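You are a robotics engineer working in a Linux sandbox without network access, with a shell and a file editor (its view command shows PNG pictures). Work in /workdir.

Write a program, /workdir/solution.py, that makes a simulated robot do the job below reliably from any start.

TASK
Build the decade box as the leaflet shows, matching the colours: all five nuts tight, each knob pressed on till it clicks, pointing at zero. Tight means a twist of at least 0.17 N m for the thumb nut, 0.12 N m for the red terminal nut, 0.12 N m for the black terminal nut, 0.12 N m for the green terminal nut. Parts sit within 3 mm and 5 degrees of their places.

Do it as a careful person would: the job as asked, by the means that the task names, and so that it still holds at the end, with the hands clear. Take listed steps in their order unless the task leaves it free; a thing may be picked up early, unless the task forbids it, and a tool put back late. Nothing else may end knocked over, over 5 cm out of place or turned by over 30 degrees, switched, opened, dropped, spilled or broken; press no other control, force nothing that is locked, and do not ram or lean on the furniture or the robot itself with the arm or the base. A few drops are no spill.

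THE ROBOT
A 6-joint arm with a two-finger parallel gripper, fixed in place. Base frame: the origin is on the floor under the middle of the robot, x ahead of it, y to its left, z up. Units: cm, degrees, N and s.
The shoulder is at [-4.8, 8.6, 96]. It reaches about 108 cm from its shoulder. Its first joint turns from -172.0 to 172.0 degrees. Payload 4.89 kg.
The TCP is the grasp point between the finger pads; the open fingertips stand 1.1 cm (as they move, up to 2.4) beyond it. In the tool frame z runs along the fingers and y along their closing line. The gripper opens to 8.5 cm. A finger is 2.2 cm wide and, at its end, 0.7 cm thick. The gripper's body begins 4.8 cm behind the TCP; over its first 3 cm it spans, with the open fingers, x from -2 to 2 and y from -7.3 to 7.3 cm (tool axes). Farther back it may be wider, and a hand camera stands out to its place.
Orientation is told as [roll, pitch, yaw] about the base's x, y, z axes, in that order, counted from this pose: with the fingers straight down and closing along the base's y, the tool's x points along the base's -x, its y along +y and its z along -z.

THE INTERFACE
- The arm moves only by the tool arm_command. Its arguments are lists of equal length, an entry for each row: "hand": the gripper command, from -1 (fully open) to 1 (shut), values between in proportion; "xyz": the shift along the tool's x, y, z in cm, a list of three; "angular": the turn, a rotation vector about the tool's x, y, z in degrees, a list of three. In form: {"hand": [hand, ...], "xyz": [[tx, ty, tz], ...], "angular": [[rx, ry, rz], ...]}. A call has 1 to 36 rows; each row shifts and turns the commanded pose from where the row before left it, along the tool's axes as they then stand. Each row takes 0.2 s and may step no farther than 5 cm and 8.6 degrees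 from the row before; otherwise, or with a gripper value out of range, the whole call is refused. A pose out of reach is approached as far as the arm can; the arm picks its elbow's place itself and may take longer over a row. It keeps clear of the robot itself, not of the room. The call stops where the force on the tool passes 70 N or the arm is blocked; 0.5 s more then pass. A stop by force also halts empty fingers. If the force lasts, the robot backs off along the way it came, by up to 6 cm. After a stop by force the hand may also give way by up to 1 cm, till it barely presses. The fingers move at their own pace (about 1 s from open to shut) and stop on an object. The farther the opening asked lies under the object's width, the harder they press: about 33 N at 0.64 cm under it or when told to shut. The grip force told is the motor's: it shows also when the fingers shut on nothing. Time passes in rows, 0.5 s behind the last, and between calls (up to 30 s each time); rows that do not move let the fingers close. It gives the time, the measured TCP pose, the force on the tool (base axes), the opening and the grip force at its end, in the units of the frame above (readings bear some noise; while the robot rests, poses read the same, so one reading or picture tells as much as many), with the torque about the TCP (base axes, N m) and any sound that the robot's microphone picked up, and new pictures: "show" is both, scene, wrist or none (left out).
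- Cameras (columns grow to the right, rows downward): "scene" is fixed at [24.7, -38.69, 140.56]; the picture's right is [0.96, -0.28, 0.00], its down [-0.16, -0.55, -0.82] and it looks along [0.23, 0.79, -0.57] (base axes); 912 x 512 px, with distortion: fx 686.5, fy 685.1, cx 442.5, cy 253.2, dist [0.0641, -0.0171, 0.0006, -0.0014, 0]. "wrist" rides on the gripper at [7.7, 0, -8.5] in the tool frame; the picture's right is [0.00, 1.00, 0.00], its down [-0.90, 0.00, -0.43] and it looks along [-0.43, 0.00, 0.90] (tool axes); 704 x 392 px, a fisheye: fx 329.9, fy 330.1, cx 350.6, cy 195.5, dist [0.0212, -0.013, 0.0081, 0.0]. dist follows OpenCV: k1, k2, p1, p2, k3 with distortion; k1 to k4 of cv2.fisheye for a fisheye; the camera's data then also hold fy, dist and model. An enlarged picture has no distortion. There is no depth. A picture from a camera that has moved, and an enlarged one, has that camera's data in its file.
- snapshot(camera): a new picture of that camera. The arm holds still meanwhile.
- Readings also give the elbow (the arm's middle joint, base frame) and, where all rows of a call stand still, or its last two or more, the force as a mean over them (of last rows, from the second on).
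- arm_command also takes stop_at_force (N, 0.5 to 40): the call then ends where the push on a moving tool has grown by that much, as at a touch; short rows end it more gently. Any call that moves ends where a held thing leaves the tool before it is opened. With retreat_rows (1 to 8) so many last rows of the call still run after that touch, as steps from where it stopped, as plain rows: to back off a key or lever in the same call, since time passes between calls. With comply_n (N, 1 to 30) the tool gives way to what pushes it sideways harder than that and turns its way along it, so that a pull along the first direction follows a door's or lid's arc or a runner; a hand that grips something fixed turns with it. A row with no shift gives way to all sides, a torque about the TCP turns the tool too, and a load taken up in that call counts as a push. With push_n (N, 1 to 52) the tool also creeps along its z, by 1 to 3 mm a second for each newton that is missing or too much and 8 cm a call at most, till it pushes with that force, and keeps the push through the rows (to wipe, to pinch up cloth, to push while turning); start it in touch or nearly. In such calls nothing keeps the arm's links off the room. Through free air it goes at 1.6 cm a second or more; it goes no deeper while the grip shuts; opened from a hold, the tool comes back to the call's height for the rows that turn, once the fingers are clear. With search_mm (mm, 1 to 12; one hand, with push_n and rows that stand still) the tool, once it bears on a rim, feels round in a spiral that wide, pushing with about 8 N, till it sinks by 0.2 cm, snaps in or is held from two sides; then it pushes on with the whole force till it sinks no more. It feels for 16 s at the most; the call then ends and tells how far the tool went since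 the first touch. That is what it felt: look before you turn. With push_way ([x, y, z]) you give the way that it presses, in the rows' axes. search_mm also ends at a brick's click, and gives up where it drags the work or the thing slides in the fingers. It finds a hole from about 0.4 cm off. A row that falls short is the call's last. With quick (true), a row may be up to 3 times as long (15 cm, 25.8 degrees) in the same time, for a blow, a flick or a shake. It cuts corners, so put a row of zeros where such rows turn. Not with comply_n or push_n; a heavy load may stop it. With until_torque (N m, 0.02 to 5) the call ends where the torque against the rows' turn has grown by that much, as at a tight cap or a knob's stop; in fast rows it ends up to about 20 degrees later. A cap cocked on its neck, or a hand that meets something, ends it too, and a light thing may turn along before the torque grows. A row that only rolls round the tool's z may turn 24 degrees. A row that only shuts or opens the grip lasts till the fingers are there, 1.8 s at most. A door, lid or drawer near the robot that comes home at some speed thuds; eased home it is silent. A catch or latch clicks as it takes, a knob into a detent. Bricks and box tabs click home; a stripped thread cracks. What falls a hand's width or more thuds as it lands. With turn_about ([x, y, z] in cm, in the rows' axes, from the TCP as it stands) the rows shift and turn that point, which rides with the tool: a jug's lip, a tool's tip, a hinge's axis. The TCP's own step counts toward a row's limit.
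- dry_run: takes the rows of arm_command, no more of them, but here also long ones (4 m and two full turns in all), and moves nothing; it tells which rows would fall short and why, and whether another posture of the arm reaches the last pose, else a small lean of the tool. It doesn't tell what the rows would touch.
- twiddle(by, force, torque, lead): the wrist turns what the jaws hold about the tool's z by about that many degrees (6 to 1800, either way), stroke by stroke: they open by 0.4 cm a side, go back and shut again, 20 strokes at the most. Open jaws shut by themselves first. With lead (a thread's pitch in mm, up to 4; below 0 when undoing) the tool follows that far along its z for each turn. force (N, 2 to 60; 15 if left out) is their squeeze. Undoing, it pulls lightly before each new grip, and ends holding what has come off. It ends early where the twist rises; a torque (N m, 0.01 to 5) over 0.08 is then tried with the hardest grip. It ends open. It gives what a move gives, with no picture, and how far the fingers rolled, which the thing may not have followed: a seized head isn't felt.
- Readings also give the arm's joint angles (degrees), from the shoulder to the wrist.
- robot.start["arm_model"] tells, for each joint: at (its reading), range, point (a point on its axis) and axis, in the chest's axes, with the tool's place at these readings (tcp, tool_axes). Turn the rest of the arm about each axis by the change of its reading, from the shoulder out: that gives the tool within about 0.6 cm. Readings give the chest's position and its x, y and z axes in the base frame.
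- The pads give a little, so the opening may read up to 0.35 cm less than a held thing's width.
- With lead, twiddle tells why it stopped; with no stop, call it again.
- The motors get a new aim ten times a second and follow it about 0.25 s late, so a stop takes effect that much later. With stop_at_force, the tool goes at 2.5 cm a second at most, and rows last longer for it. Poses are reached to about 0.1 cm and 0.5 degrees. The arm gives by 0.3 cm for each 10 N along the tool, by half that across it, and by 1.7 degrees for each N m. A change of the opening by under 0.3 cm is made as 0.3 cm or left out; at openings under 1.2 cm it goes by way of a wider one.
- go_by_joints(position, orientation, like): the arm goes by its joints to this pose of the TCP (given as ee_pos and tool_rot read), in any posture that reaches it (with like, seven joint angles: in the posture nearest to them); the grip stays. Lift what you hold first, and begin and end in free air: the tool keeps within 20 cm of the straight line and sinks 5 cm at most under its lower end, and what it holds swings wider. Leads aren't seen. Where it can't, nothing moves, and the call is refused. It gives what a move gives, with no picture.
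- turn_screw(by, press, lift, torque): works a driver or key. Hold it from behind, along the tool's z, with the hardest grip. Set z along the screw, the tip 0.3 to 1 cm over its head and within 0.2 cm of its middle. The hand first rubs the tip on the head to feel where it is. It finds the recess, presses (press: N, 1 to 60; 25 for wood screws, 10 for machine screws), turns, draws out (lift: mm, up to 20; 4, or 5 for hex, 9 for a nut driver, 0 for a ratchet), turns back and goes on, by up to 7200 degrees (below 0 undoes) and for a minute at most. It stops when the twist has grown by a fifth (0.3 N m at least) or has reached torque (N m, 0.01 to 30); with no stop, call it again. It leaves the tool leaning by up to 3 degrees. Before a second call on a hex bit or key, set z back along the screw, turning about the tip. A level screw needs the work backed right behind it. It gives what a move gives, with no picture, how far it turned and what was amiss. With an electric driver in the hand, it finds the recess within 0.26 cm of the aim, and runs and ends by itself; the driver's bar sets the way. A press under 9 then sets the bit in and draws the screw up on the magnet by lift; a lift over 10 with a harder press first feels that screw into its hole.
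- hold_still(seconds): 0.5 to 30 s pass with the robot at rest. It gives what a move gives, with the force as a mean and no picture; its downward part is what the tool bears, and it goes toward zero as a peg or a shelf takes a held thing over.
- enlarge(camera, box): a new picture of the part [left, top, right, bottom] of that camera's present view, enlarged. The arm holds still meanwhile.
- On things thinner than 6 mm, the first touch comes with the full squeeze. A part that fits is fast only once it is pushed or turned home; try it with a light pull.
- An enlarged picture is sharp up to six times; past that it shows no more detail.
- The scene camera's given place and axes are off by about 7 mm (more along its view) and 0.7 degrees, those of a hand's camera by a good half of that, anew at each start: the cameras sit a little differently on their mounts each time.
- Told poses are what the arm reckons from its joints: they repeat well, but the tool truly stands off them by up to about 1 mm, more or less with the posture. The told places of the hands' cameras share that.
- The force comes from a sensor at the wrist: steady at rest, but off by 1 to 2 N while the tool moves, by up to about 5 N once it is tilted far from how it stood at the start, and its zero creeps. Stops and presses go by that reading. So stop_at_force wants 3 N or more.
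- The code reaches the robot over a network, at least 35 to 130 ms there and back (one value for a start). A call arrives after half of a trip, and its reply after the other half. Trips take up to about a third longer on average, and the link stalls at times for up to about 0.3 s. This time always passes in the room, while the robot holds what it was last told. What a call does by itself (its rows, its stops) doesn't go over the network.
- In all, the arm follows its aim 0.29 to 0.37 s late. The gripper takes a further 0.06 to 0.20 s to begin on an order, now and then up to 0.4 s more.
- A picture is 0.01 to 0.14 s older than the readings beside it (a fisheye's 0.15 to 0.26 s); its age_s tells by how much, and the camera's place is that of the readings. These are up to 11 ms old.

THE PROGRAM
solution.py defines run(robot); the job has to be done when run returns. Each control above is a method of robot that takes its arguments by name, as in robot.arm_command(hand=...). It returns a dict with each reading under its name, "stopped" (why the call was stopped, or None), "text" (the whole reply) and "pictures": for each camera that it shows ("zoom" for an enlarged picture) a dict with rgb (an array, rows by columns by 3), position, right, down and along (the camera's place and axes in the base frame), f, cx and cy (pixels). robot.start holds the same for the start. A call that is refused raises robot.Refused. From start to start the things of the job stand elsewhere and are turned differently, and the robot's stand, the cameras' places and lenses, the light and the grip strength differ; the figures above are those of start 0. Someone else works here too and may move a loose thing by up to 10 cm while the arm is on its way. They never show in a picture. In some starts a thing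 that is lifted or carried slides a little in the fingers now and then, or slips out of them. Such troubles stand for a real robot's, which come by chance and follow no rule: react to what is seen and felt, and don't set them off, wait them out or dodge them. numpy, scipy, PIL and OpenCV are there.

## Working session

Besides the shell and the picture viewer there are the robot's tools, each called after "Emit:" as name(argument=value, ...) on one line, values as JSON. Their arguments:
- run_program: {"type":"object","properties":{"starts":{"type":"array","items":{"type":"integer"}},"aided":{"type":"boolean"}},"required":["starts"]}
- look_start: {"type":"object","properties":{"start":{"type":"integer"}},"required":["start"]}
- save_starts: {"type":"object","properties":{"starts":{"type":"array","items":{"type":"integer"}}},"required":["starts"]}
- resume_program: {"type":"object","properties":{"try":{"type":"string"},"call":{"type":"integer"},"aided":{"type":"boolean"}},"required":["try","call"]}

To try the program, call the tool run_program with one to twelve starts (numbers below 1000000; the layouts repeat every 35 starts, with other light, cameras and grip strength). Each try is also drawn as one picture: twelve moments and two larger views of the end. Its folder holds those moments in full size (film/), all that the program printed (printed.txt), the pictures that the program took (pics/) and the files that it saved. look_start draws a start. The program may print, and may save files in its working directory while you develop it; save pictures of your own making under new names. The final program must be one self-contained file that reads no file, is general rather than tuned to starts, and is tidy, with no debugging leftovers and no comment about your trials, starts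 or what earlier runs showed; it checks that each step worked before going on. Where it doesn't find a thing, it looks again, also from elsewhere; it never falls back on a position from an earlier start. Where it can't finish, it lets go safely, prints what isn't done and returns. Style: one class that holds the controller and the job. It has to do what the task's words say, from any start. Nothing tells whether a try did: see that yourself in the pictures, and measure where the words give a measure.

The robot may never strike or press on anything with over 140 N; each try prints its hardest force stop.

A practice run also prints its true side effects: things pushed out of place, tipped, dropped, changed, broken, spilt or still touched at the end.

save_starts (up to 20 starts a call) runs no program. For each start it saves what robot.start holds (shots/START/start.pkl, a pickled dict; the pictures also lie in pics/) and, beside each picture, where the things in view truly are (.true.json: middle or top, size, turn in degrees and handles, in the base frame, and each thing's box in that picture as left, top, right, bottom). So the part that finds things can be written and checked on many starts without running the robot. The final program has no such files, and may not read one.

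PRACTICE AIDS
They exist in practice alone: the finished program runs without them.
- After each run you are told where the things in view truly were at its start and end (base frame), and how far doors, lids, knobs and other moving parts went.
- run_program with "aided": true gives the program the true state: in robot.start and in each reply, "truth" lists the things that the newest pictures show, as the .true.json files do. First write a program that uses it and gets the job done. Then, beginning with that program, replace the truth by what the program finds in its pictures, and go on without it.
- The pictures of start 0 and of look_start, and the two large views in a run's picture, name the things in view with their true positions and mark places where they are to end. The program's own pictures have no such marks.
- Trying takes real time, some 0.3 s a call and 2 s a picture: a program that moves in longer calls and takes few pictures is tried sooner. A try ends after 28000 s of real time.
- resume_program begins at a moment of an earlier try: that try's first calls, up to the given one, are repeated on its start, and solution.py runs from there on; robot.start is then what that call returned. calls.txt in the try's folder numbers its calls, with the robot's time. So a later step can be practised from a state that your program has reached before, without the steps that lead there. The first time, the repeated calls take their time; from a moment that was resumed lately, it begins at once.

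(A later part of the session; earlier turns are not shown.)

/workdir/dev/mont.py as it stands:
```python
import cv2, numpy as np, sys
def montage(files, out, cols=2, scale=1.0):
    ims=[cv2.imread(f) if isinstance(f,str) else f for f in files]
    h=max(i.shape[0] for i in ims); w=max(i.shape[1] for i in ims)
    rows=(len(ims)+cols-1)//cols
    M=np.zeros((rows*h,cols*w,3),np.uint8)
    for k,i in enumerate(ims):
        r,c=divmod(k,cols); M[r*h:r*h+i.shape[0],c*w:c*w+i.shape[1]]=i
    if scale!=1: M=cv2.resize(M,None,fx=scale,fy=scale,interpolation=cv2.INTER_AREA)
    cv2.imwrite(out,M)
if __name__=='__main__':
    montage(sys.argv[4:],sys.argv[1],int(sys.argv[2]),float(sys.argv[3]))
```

Emit:
run_program(starts=[0])

```text
start 0: the program ran to its end; ended at 82 s after 59 calls; force stops 0; side effects: none; picture: runs/005_start0/film.png
truly, at the start (base frame, cm): steel case middle [64.7, 39.6, 77.3], turned -90.0 degrees; red switch deck middle [64.6, 60.1, 76.7], turned -29.0 degrees; yellow switch deck middle [37.7, 38.9, 76.7], turned -62.0 degrees; green switch deck middle [45.7, 57.9, 76.7], turned 26.0 degrees; blue switch deck middle [71.8, 55.7, 76.7], turned 153.0 degrees; dial panel middle [50.2, 40.1, 76.8], turned -92.0 degrees; red terminal collar middle [38.1, 23.6, 74.6], turned -117.0 degrees; black terminal collar middle [48.2, 25.9, 74.6], turned 51.0 degrees; green terminal collar middle [37.5, 30.9, 74.6], turned 41.0 degrees; thumb nut middle [75.9, 23.5, 74.8], turned 126.0 degrees; thumb nut middle [75.6, 15.3, 74.8], turned -77.0 degrees; red terminal nut middle [65.3, 21.5, 75.0], turned -167.0 degrees; black terminal nut middle [66.7, 6.0, 75.0], turned -116.0 degrees; green terminal nut middle [54.0, 16.0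, 75.0], turned 54.0 degrees; red pointer knob middle [53.9, 64.1, 74.9], turned 125.0 degrees; yellow pointer knob middle [81.4, 66.2, 74.9], turned -65.0 degrees
truly, at the end (base frame, cm): steel case middle [64.7, 39.6, 77.3], turned -90.0 degrees; red switch deck middle [64.6, 60.1, 76.7], turned -29.0 degrees; yellow switch deck middle [37.7, 38.9, 76.7], turned -62.0 degrees; green switch deck middle [45.7, 57.9, 76.7], turned 26.0 degrees; blue switch deck middle [71.8, 55.7, 76.7], turned 153.0 degrees; dial panel middle [50.2, 40.1, 76.8], turned -92.0 degrees; red terminal collar middle [38.1, 23.6, 74.6], turned -117.0 degrees; black terminal collar middle [48.2, 25.9, 74.6], turned 51.0 degrees; green terminal collar middle [37.5, 30.9, 74.6], turned 41.0 degrees; thumb nut middle [75.9, 23.5, 74.8], turned 126.0 degrees; thumb nut middle [75.6, 15.3, 74.8], turned -77.0 degrees; red terminal nut middle [65.3, 21.5, 75.0], turned -167.0 degrees; black terminal nut middle [66.7, 6.0, 75.0], turned -116.0 degrees; green terminal nut middle [54.0, 16.0, 75.0], turned 54.0 degrees; red pointer knob middle [53.9, 64.1, 74.9], turned 125.0 degrees; yellow pointer knob middle [81.4, 66.2, 74.9], turned -65.0 degrees
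 pose now lies on the row's line, as far along as the tool got J [2.3, 18.8, 0.0, 137.4, 156.3, 90.0, 2.2]
['time: 65.3', 'ee_pos: [45.0, 14.94, 76.19]']
(0, 0, 0)(0, 0, 0) t 66.5 pos [45.0, 14.94, 76.19] rot [0.0, -0.1, 0.0] F [0.4, 0.0, 0.9] T [-0.01, 0.01, 0.0] w 4.49 g 0.0 stop None J [2.3, 18.8, 0.0, 137.4, 156.3, 90.0, 2.2]
touch fast t 70.4 pos [45.06, 15.06, 76.43] rot [0.0, -0.1, 0.0] F [0.0, -0.4, 2.3] T [0.05, 0.02, 0.02] w 1.99 g 0.1 stop stopped in row 5: the force on the tool changed by as much as was asked; the commanded pose now lies on the row's line, as far along as the tool got J [2.4, 18.5, 0.0, 137.2, 155.8, 90.0, 2.4]
 t 71.3 pos [44.9, 14.99, 76.59] rot [0.0, -0.2, 0.0] F [0.2, -0.2, 0.2] T [0.03, 0.0, 0.01] w 1.99 g 0.0 stop None J [2.3, 18.0, 0.0, 137.4, 155.6, 90.0, 2.3]
push t 74.2 pos [44.91, 14.99, 76.41] rot [0.0, -0.1, 0.0] F [-1.7, -0.3, 8.9] T [0.04, 0.07, 0.02] w 1.99 g 0.0 stop None J [2.3, 18.4, 0.0, 137.4, 155.9, 90.0, 2.3]
time: 74.2
ee_pos: [44.91, 14.99, 76.41]
tool_rot: [0.0, -0.1, 0.0]
ft_force: [-1.7, -0.3, 8.9]
mean force: [-1.92, -0.13, 9.06]
torque: [0.04, 0.07, 0.02]
gripper_width: 1.99
grip_force: 0.0
joint angles: [2.3, 18.4, 0.0, 137.4, 155.9, 90.0, 2.3]
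elbow: [19.29, 1.19, 136.31]
joints allow a turn about the tool's z of: [170.0, -170.0]
chest position: [-0.01, 0.0, 96.01]
chest axes: [[1.0, 0.0, 0.0002], [0.0, 1.0, 0.0], [-0.0002, 0.0, 1.0]]
(0, 0, 0)(0, 0, 0) t 75.4 pos [44.91, 14.99, 76.41] rot [0.0, -0.1, 0.0] F [-2.0, -0.2, 8.9] T [0.04, 0.06, 0.01] w 1.99 g 0.0 stop None J [2.3, 18.4, 0.0, 137.4, 155.9, 90.0, 2.3]
(0, 0, -0.1)(0, 0, 0) t 76.7 pos [44.93, 14.99, 76.41] rot [0.0, -0.1, 0.0] F [-0.9, -0.1, 6.0] T [0.02, 0.04, 0.01] w 1.99 g 0.0 stop None J [2.3, 18.4, 0.0, 137.4, 155.9, 90.0, 2.3]
(0, 0, -0.1)(0, 0, 0) t 77.9 pos [44.93, 14.99, 76.41] rot [0.0, -0.1, 0.0] F [-0.5, 0.0, 3.4] T [0.01, 0.04, 0.01] w 1.99 g 0.1 stop None J [2.3, 18.4, 0.0, 137.4, 155.9, 90.0, 2.3]
(0, 0, -0.1)(0, 0, 0) t 79.1 pos [44.93, 14.99, 76.42] rot [0.0, -0.2, 0.0] F [0.2, 0.2, 0.2] T [-0.02, -0.01, 0.0] w 1.99 g 0.0 stop None J [2.3, 18.3, 0.0, 137.4, 155.9, 90.0, 2.3]
(0, 0, -0.1)(0, 0, 0) t 80.4 pos [44.94, 15.0, 76.53] rot [0.0, -0.2, 0.0] F [-0.1, -0.4, 0.2] T [0.06, -0.05, -0.01] w 1.99 g 0.1 stop None J [2.3, 18.2, 0.0, 137.4, 155.7, 90.0, 2.3]
 t 82.2 pos [45.11, 14.95, 89.97] rot [0.0, -0.2, 0.0] F [0.1, -0.1, -0.1] T [-0.01, -0.02, -0.02] w 1.99 g 0.0 stop None J [2.2, -1.6, 0.0, 129.9, 128.5, 90.0, 2.2]
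```

```bash
cd /workdir; sed 's/ J \[.*//; s/ T \[[^]]*\]//' $(ls -d runs/* | tail -1)/printed.txt
```

```text
target 45 15 85 t 3.3 pos [44.98, 15.0, 85.02] rot [0.0, -0.1, 0.0] F [-0.4, 0.4, 0.1] w 8.5 g 0.2 stop None
(0, 0, 0)(0, 0, 0) t 4.5 pos [44.99, 15.01, 85.02] rot [0.0, -0.1, 0.0] F [-0.1, 0.1, 0.1] w 8.5 g 0.1 stop None
(0, 0, 0)(0, 0, 0) t 5.8 pos [44.99, 15.01, 85.02] rot [0.0, -0.1, 0.0] F [-0.1, 0.2, 0.1] w 8.5 g 0.0 stop None
(0, 0, 0)(0, 0, 0) t 7.0 pos [44.99, 15.0, 85.02] rot [0.0, -0.1, 0.0] F [-0.3, 0.2, 0.3] w 8.5 g 0.2 stop None
(0.02, 0, 0)(0, 0, 0) t 8.2 pos [44.99, 15.01, 85.02] rot [0.0, -0.1, 0.0] F [-0.3, 0.1, 0.3] w 8.5 g 0.1 stop None
(0.02, 0, 0)(0, 0, 0) t 9.5 pos [44.99, 15.0, 85.02] rot [0.0, -0.1, 0.0] F [-0.2, -0.1, 0.3] w 8.5 g 0.0 stop None
(0.02, 0, 0)(0, 0, 0) t 10.7 pos [44.99, 15.01, 85.02] rot [0.0, -0.1, 0.0] F [0.0, -0.1, 0.1] w 8.5 g 0.1 stop None
(0.05, 0, 0)(0, 0, 0) t 12.0 pos [44.88, 15.05, 85.02] rot [0.0, -0.1, 0.0] F [-0.2, -0.2, 0.6] w 8.5 g 0.1 stop None
(-0.02, 0, 0)(0, 0, 0) t 13.2 pos [44.88, 15.05, 85.02] rot [0.0, -0.1, 0.0] F [-0.3, -0.5, 0.2] w 8.5 g 0.0 stop None
(-0.02, 0, 0)(0, 0, 0) t 14.5 pos [44.99, 15.01, 85.0] rot [0.0, -0.1, 0.0] F [-0.3, -0.3, 0.1] w 8.5 g 0.1 stop None
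(-0.05, 0, 0)(0, 0, 0) t 15.7 pos [44.99, 15.02, 85.0] rot [0.0, -0.1, 0.0] F [-0.2, -0.1, 0.0] w 8.5 g 0.0 stop None
(-0.1, 0, 0)(0, 0, 0) t 16.9 pos [45.08, 14.99, 84.99] rot [0.0, -0.1, 0.0] F [-0.3, 0.1, 0.1] w 8.5 g 0.0 stop None
(0.1, 0, 0)(0, 0, 0) t 18.2 pos [44.99, 15.02, 85.02] rot [0.0, -0.1, 0.0] F [0.0, 0.0, -0.2] w 8.5 g 0.0 stop None
(0, 0.02, 0)(0, 0, 0) t 19.4 pos [44.99, 15.02, 85.02] rot [0.0, -0.1, 0.0] F [-0.2, -0.1, -0.3] w 8.5 g 0.1 stop None
(0, 0.02, 0)(0, 0, 0) t 20.7 pos [44.99, 15.02, 85.02] rot [0.0, -0.1, 0.0] F [-0.2, -0.2, 0.0] w 8.5 g 0.0 stop None
(0, 0.05, 0)(0, 0, 0) t 21.9 pos [45.03, 15.11, 85.0] rot [0.0, -0.1, 0.0] F [-0.5, -0.2, 0.1] w 8.5 g 0.2 stop None
(0, -0.02, 0)(0, 0, 0) t 23.1 pos [45.03, 15.11, 85.0] rot [0.0, -0.1, 0.0] F [-0.2, -0.4, 0.1] w 8.5 g 0.1 stop None
(0, -0.02, 0)(0, 0, 0) t 24.4 pos [45.03, 15.11, 85.0] rot [0.0, -0.1, 0.0] F [-0.4, -0.4, 0.1] w 8.5 g 0.1 stop None
(0, -0.05, 0)(0, 0, 0) t 25.6 pos [44.98, 15.01, 85.01] rot [0.0, -0.1, 0.0] F [-0.3, -0.3, -0.2] w 8.5 g 0.0 stop None
(0, 0, 0)(0, 0, 0.2) t 26.9 pos [44.98, 15.01, 85.01] rot [0.0, -0.1, 0.0] F [0.0, 0.0, 0.1] w 8.5 g 0.0 stop None
(0, 0, 0)(0, 0, 0.2) t 28.1 pos [44.98, 15.01, 85.01] rot [0.0, -0.1, -0.5] F [-0.1, -0.3, 0.3] w 8.5 g 0.0 stop None
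(0, 0, 0)(0, 0, 0.5) t 29.3 pos [44.98, 15.01, 85.01] rot [0.0, -0.1, -1.0] F [-0.1, -0.4, 0.1] w 8.5 g 0.0 stop None
(0, 0, 0)(0, 0, -0.2) t 30.6 pos [44.99, 15.01, 85.01] rot [0.0, -0.1, -1.0] F [-0.3, -0.4, 0.1] w 8.5 g 0.1 stop None
(0, 0, 0)(0, 0, -0.2) t 31.8 pos [44.99, 15.01, 85.02] rot [0.0, -0.1, -0.5] F [0.2, -0.2, -0.1] w 8.5 g 0.0 stop None
(0, 0, 0)(0, 0, -0.5) t 33.1 pos [44.99, 15.01, 85.02] rot [0.0, -0.1, 0.0] F [-0.4, 0.1, 0.5] w 8.5 g 0.0 stop None
(1, 0, 0)(0, 0, 0) t 33.9 pos [44.01, 15.05, 85.01] rot [0.0, -0.1, 0.0] F [0.3, -0.3, -0.1] w 8.5 g 0.0 stop None
(0, 0, 0)(0, 0, 0) t 34.8 pos [44.01, 15.05, 85.01] rot [0.0, -0.1, 0.0] F [0.2, -0.6, 0.3] w 8.5 g 0.0 stop None
(-1, 0, 0)(0, 0, 0) t 35.6 pos [45.01, 15.03, 85.02] rot [0.0, 0.0, 0.0] F [-0.2, -0.1, 0.1] w 8.5 g 0.0 stop None
(0, 0, 0)(0, 0, 0) t 36.4 pos [44.99, 15.03, 85.01] rot [0.0, -0.1, 0.0] F [-0.1, -0.1, 0.2] w 8.5 g 0.0 stop None
w t 38.3 pos [44.99, 15.03, 85.01] rot [0.0, -0.1, 0.0] F [-0.3, 0.2, 0.1] w 0.0 g 23.6 stop None
touch t 42.5 pos [45.06, 15.04, 76.4] rot [0.0, -0.1, 0.0] F [0.3, -0.2, 1.3] w 0.0 g 23.8 stop stopped in row 13: the force on the tool changed by as much as was asked; the commanded pose now lies on the row's line, as far along as the tool got
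['time: 42.5', 'ee_pos: [45.06, 15.04, 76.4]']
(0, 0, 0)(0, 0, 0) t 43.7 pos [45.06, 15.04, 76.4] rot [0.0, -0.1, 0.0] F [0.6, 0.3, 1.3] w 0.0 g 23.3 stop None
w t 45.8 pos [44.95, 14.95, 78.02] rot [0.0, -0.1, 0.0] F [0.1, 0.0, -0.4] w 1.99 g 0.1 stop None
touch t 49.7 pos [45.01, 15.05, 76.43] rot [0.0, -0.1, 0.0] F [-0.1, -0.2, 0.8] w 1.99 g 0.1 stop stopped in row 13: the force on the tool changed by as much as was asked; the commanded pose now lies on the row's line, as far along as the tool got
['time: 49.7', 'ee_pos: [45.01, 15.05, 76.43]']
(0, 0, 0)(0, 0, 0) t 51.0 pos [45.01, 15.05, 76.43] rot [0.0, -0.1, 0.0] F [-0.4, -0.3, 0.5] w 1.99 g 0.0 stop None
w t 53.1 pos [44.95, 14.95, 77.97] rot [0.0, -0.1, 0.0] F [0.0, 0.0, 0.0] w 3.2 g 0.1 stop None
touch t 57.3 pos [45.04, 15.07, 76.35] rot [0.0, -0.1, 0.0] F [0.0, -0.3, 0.6] w 3.2 g 0.0 stop stopped in row 14: the force on the tool changed by as much as was asked; the commanded pose now lies on the row's line, as far along as the tool got
['time: 57.3', 'ee_pos: [45.04, 15.07, 76.35]']
(0, 0, 0)(0, 0, 0) t 58.6 pos [45.05, 15.07, 76.36] rot [0.0, -0.1, 0.0] F [0.0, -0.3, 0.4] w 3.2 g 0.2 stop None
w t 60.8 pos [44.97, 14.95, 77.97] rot [0.0, -0.1, 0.0] F [0.0, -0.6, 0.0] w 4.49 g 0.0 stop None
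touch t 65.3 pos [45.0, 14.94, 76.19] rot [0.0, -0.1, 0.0] F [0.1, -0.1, 0.8] w 4.49 g 0.0 stop stopped in row 15: the force on the tool changed by as much as was asked; the commanded pose now lies on the row's line, as far along as the tool got
['time: 65.3', 'ee_pos: [45.0, 14.94, 76.19]']
(0, 0, 0)(0, 0, 0) t 66.5 pos [45.0, 14.94, 76.19] rot [0.0, -0.1, 0.0] F [0.4, 0.0, 0.9] w 4.49 g 0.0 stop None
touch fast t 70.4 pos [45.06, 15.06, 76.43] rot [0.0, -0.1, 0.0] F [0.0, -0.4, 2.3] w 1.99 g 0.1 stop stopped in row 5: the force on the tool changed by as much as was asked; the commanded pose now lies on the row's line, as far along as the tool got
 t 71.3 pos [44.9, 14.99, 76.59] rot [0.0, -0.2, 0.0] F [0.2, -0.2, 0.2] w 1.99 g 0.0 stop None
push t 74.2 pos [44.91, 14.99, 76.41] rot [0.0, -0.1, 0.0] F [-1.7, -0.3, 8.9] w 1.99 g 0.0 stop None
time: 74.2
ee_pos: [44.91, 14.99, 76.41]
tool_rot: [0.0, -0.1, 0.0]
ft_force: [-1.7, -0.3, 8.9]
mean force: [-1.92, -0.13, 9.06]
torque: [0.04, 0.07, 0.02]
gripper_width: 1.99
grip_force: 0.0
joint angles: [2.3, 18.4, 0.0, 137.4, 155.9, 90.0, 2.3]
elbow: [19.29, 1.19, 136.31]
joints allow a turn about the tool's z of: [170.0, -170.0]
chest position: [-0.01, 0.0, 96.01]
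chest axes: [[1.0, 0.0, 0.0002], [0.0, 1.0, 0.0], [-0.0002, 0.0, 1.0]]
(0, 0, 0)(0, 0, 0) t 75.4 pos [44.91, 14.99, 76.41] rot [0.0, -0.1, 0.0] F [-2.0, -0.2, 8.9] w 1.99 g 0.0 stop None
(0, 0, -0.1)(0, 0, 0) t 76.7 pos [44.93, 14.99, 76.41] rot [0.0, -0.1, 0.0] F [-0.9, -0.1, 6.0] w 1.99 g 0.0 stop None
(0, 0, -0.1)(0, 0, 0) t 77.9 pos [44.93, 14.99, 76.41] rot [0.0, -0.1, 0.0] F [-0.5, 0.0, 3.4] w 1.99 g 0.1 stop None
(0, 0, -0.1)(0, 0, 0) t 79.1 pos [44.93, 14.99, 76.42] rot [0.0, -0.2, 0.0] F [0.2, 0.2, 0.2] w 1.99 g 0.0 stop None
(0, 0, -0.1)(0, 0, 0) t 80.4 pos [44.94, 15.0, 76.53] rot [0.0, -0.2, 0.0] F [-0.1, -0.4, 0.2] w 1.99 g 0.1 stop None
 t 82.2 pos [45.11, 14.95, 89.97] rot [0.0, -0.2, 0.0] F [0.1, -0.1, -0.1] w 1.99 g 0.0 stop None
```

```bash
cd /workdir; python3 - <<'EOF'
import pickle, json, numpy as np
np.set_printoptions(precision=1,suppress=True,linewidth=200)
import matplotlib
EOF
python3 - <<'EOF'
import pickle, json, numpy as np, cv2
np.set_printoptions(precision=1,suppress=True,linewidth=200)
im=np.full((900,900,3),255,np.uint8)
mind=[]
for s in range(20):
    d=pickle.load(open(f'/workdir/shots/{s}/start.pkl','rb'))
    t=json.load(open(f'/workdir/shots/{s}/pics/000_scene.true.json'))['things']
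    t2=json.load(open(f'/workdir/shots/{s}/pics/000_wrist.true.json'))['things']
    t+= [x for x in t2 if all(np.linalg.norm(np.array(x['centre'])-y['centre'])>0.1 for y in t)]
    base=np.array(d['arm_model']['point'][0][:2])
    T={x['name']:x for x in t}
    C=np.array(T['steel case']['centre']);P=np.array(T['dial panel']['centre'])
    sc=d['pictures']['scene'];hit=sc['position']+sc['along']*(74-sc['position'][2])/sc['along'][2]
    far=[(x['name'],round(float(np.linalg.norm(np.array(x['centre'][:2])-base)),1)) for x in t if np.linalg.norm(np.array(x['centre'][:2])-base)>88]
    a=np.radians(T['steel case']['yaw']);M=np.array([[np.cos(a),-np.sin(a)],[np.sin(a),np.cos(a)]])
    rr=[np.linalg.norm(C[:2]+M@p-base) for p in([6.9,2.2],[-6.9,2.2],[9.1,-3.6],[-9.1,-3.6],[10.1,2.2],[-10.1,2.2])]
    small=[x for x in t if x['size'][0]<5]
    X=np.array([x['centre'][:2] for x in small]);D=np.linalg.norm(X[:,None]-X,axis=2)+99*np.eye(len(X))
    dc=np.linalg.norm(np.maximum(abs((X-C[:2])@M)-[11,5.6],0),axis=1).min()
    print(s,base,len(t),'hit-case',hit[:2]-C[:2],'case r',np.array(rr),'minD',round(D.min(),1),'dcase',round(dc,1),'rmin',np.linalg.norm(X-base,axis=1).min().round(),far)
    b=np.radians(42 if s==7 else 0);Mb=np.array([[np.cos(b),-np.sin(b)],[np.sin(b),np.cos(b)]])
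    for x in t:
        p=Mb@(np.array(x['centre'][:2])-C[:2]);u=(int(450-p[1]*9),int(300-p[0]*9))
        col={'deck':(0,0,255),'knob':(255,0,0),'llar':(0,160,0),' nut':(0,160,200),'anel':(0,0,0),'case':(0,0,0)}[x['name'][-4:]]
        cv2.circle(im,u,4,col,-1)
print(set(x['name'] for x in t))
cv2.imwrite('/workdir/view/m1.png',im[100:700])
EOF
```

```text
0 [6. 0.] 16 hit-case [-12.9  13.5] case r [69.1 76.6 63.  73.5 67.7 78.6] minD 7.3 dcase 5.3 rmin 40.0 [('yellow pointer knob', 100.3)]
1 [6. 0.] 16 hit-case [-0.8 -4.3] case r [76.5 82.8 70.3 79.1 75.4 84.5] minD 4.7 dcase 5.4 rmin 45.0 [('green switch deck', 92.4), ('yellow pointer knob', 95.9)]
2 [6. 0.] 16 hit-case [-3.2  9.7] case r [74.1 69.5 80.2 74.7 75.4 68.8] minD 5.2 dcase 4.0 rmin 46.0 [('green terminal collar', 89.4), ('yellow pointer knob', 93.2)]
3 [6. 0.] 16 hit-case [ -2. -28.] case r [85.1 76.8 90.9 80.7 87.2 75.2] minD 4.9 dcase 6.1 rmin 52.0 [('red switch deck', 88.8), ('green switch deck', 101.4), ('red pointer knob', 88.0), ('yellow pointer knob', 97.4)]
4 [6. 0.] 16 hit-case [ -1.5 -14. ] case r [80.3 88.9 74.3 86.3 78.5 91.1] minD 4.5 dcase 4.5 rmin 54.0 [('red switch deck', 100.2), ('green switch deck', 106.2), ('blue switch deck', 88.8), ('red pointer knob', 92.5), ('yellow pointer knob', 96.9)]
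5 [6. 0.] 16 hit-case [-7.3 13.9] case r [79.1 86.  73.  82.6 77.8 87.8] minD 5.3 dcase 3.8 rmin 59.0 [('red switch deck', 93.9), ('green switch deck', 99.6), ('red pointer knob', 92.0), ('yellow pointer knob', 92.9)]
6 [6. 0.] 16 hit-case [-7.2 15.5] case r [71.6 80.5 65.6 78.1 69.7 82.8] minD 4.7 dcase 3.8 rmin 46.0 []
7 [6. 0.] 16 hit-case [-8.5  0.4] case r [71.3 76.2 65.1 72.1 70.5 77.7] minD 4.0 dcase 3.8 rmin 54.0 [('yellow pointer knob', 88.8)]
8 [6. 0.] 16 hit-case [-10.9 -16.6] case r [63.8 72.3 57.8 69.7 62.1 74.5] minD 5.0 dcase 4.6 rmin 38.0 [('yellow pointer knob', 89.3)]
9 [6. 0.] 16 hit-case [ 2.9 -7.9] case r [70.3 77.5 64.1 74.3 68.9 79.4] minD 4.5 dcase 3.8 rmin 49.0 [('yellow pointer knob', 90.6)]
10 [6. 0.] 16 hit-case [ 1.5 10.9] case r [83.1 89.7 76.9 86.1 81.8 91.4] minD 5.1 dcase 4.8 rmin 63.0 [('red switch deck', 98.3), ('blue switch deck', 97.0), ('yellow pointer knob', 105.9)]
11 [6. 0.] 16 hit-case [-1.6  2.2] case r [70.9 78.8 64.8 75.9 69.3 80.9] minD 5.8 dcase 4.8 rmin 36.0 [('blue switch deck', 90.1), ('yellow pointer knob', 92.9)]
12 [6. 0.] 16 hit-case [2.4 5. ] case r [72.5 81.1 66.5 78.6 70.7 83.4] minD 6.8 dcase 3.9 rmin 46.0 [('blue switch deck', 93.3), ('yellow pointer knob', 93.4)]
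13 [6. 0.] 16 hit-case [-2. 12.] case r [64.9 74.8 59.2 73.  62.9 77.3] minD 4.5 dcase 3.6 rmin 43.0 [('red switch deck', 90.1)]
14 [6. 0.] 16 hit-case [ -8.3 -14.9] case r [67.  75.1 60.9 72.3 65.4 77.2] minD 5.9 dcase 4.4 rmin 48.0 [('yellow switch deck', 91.3)]
15 [6. 0.] 16 hit-case [-4.8 -6.9] case r [79.3 69.9 84.9 73.2 81.7 67.9] minD 4.9 dcase 4.8 rmin 41.0 [('blue switch deck', 93.9), ('yellow pointer knob', 90.9)]
16 [6. 0.] 16 hit-case [-4.1 17.2] case r [83.  90.  76.8 86.6 81.6 91.8] minD 4.0 dcase 4.2 rmin 53.0 [('red switch deck', 102.3), ('thumb nut', 88.6), ('yellow pointer knob', 99.2)]
17 [6. 0.] 16 hit-case [5.7 6.4] case r [73.2 80.7 67.1 77.6 71.8 82.7] minD 5.7 dcase 3.6 rmin 45.0 [('red switch deck', 91.2), ('green switch deck', 93.6), ('yellow pointer knob', 98.7)]
18 [6. 0.] 16 hit-case [  0.7 -16.6] case r [73.9 82.8 68.  80.4 72.1 85.1] minD 4.7 dcase 5.4 rmin 51.0 [('green switch deck', 99.5), ('blue switch deck', 90.2), ('red pointer knob', 89.1), ('yellow pointer knob', 92.4)]
19 [6. 0.] 16 hit-case [4.3 0.8] case r [79.5 87.3 73.4 84.3 77.9 89.3] minD 4.3 dcase 4.6 rmin 54.0 [('yellow switch deck', 100.7), ('green switch deck', 92.9), ('thumb nut', 91.7), ('yellow pointer knob', 99.6)]
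{'thumb nut', 'yellow switch deck', 'green terminal collar', 'green terminal nut', 'blue switch deck', 'green switch deck', 'black terminal collar', 'red pointer knob', 'dial panel', 'yellow pointer knob', 'black terminal nut', 'red terminal nut', 'red switch deck', 'red terminal collar', 'steel case'}Traceback (most recent call last):
  File "<stdin>", line 3, in <module>
ModuleNotFoundError: No module named 'matplotlib'
```

View /workdir/view/m1.png

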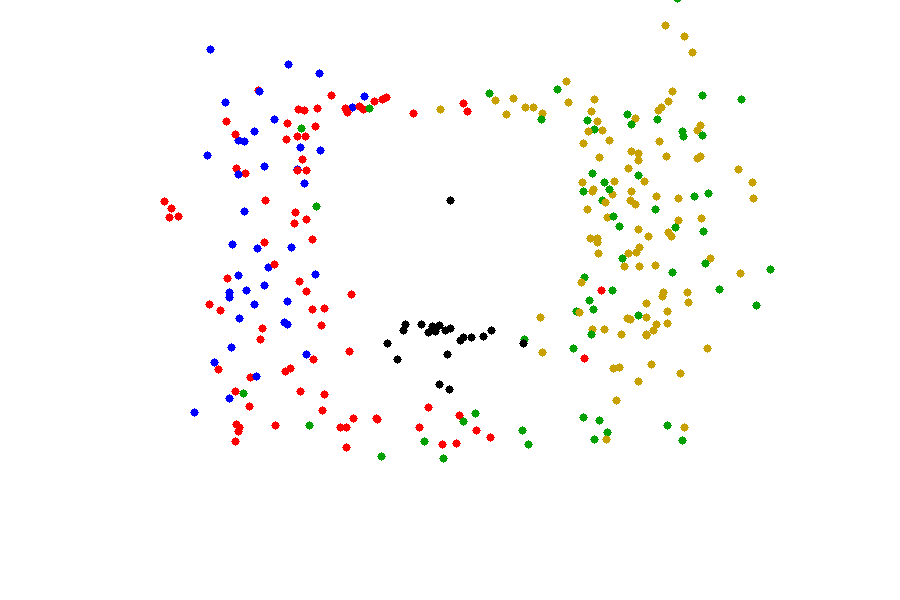

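```bash
cd /workdir; python3 - <<'EOF'
import pickle, json, numpy as np, cv2,sys
sys.path.insert(0,'dev')
from mont import montage
ims=[]
for s in (3,4,5,10,16,18):
    im=cv2.imread(f'shots/{s}/pics/000_scene.png')
    t=json.load(open(f'/workdir/shots/{s}/pics/000_scene.true.json'))['things']
    for x in t:
        r=np.linalg.norm(np.array(x['centre'][:2])-[6,0])
        if r>96:
            b=x['box'];cv2.rectangle(im,b[:2],b[2:],(255,0,255),1);cv2.putText(im,f'{r:.0f}',b[:2],0,0.5,(255,0,255),1);print(s,x['name'],x['centre'])
    ims.append(im)
montage(ims,'view/m1.png',2,1)
EOF
```

```text
3 green switch deck [68.6, 79.8, 76.7]
3 yellow pointer knob [75.9, 67.9, 74.9]
4 red switch deck [80.1, 67.4, 76.7]
4 green switch deck [80.7, 75.5, 76.7]
4 yellow pointer knob [71.9, 71.1, 74.9]
5 green switch deck [71.4, 75.1, 76.7]
10 red switch deck [89.9, 51.3, 76.7]
10 blue switch deck [84.0, 57.6, 76.7]
10 yellow pointer knob [91.6, 62.4, 74.9]
16 red switch deck [77.0, 73.7, 76.7]
16 yellow pointer knob [82.6, 63.1, 74.9]
18 green switch deck [61.7, 82.4, 76.7]
```

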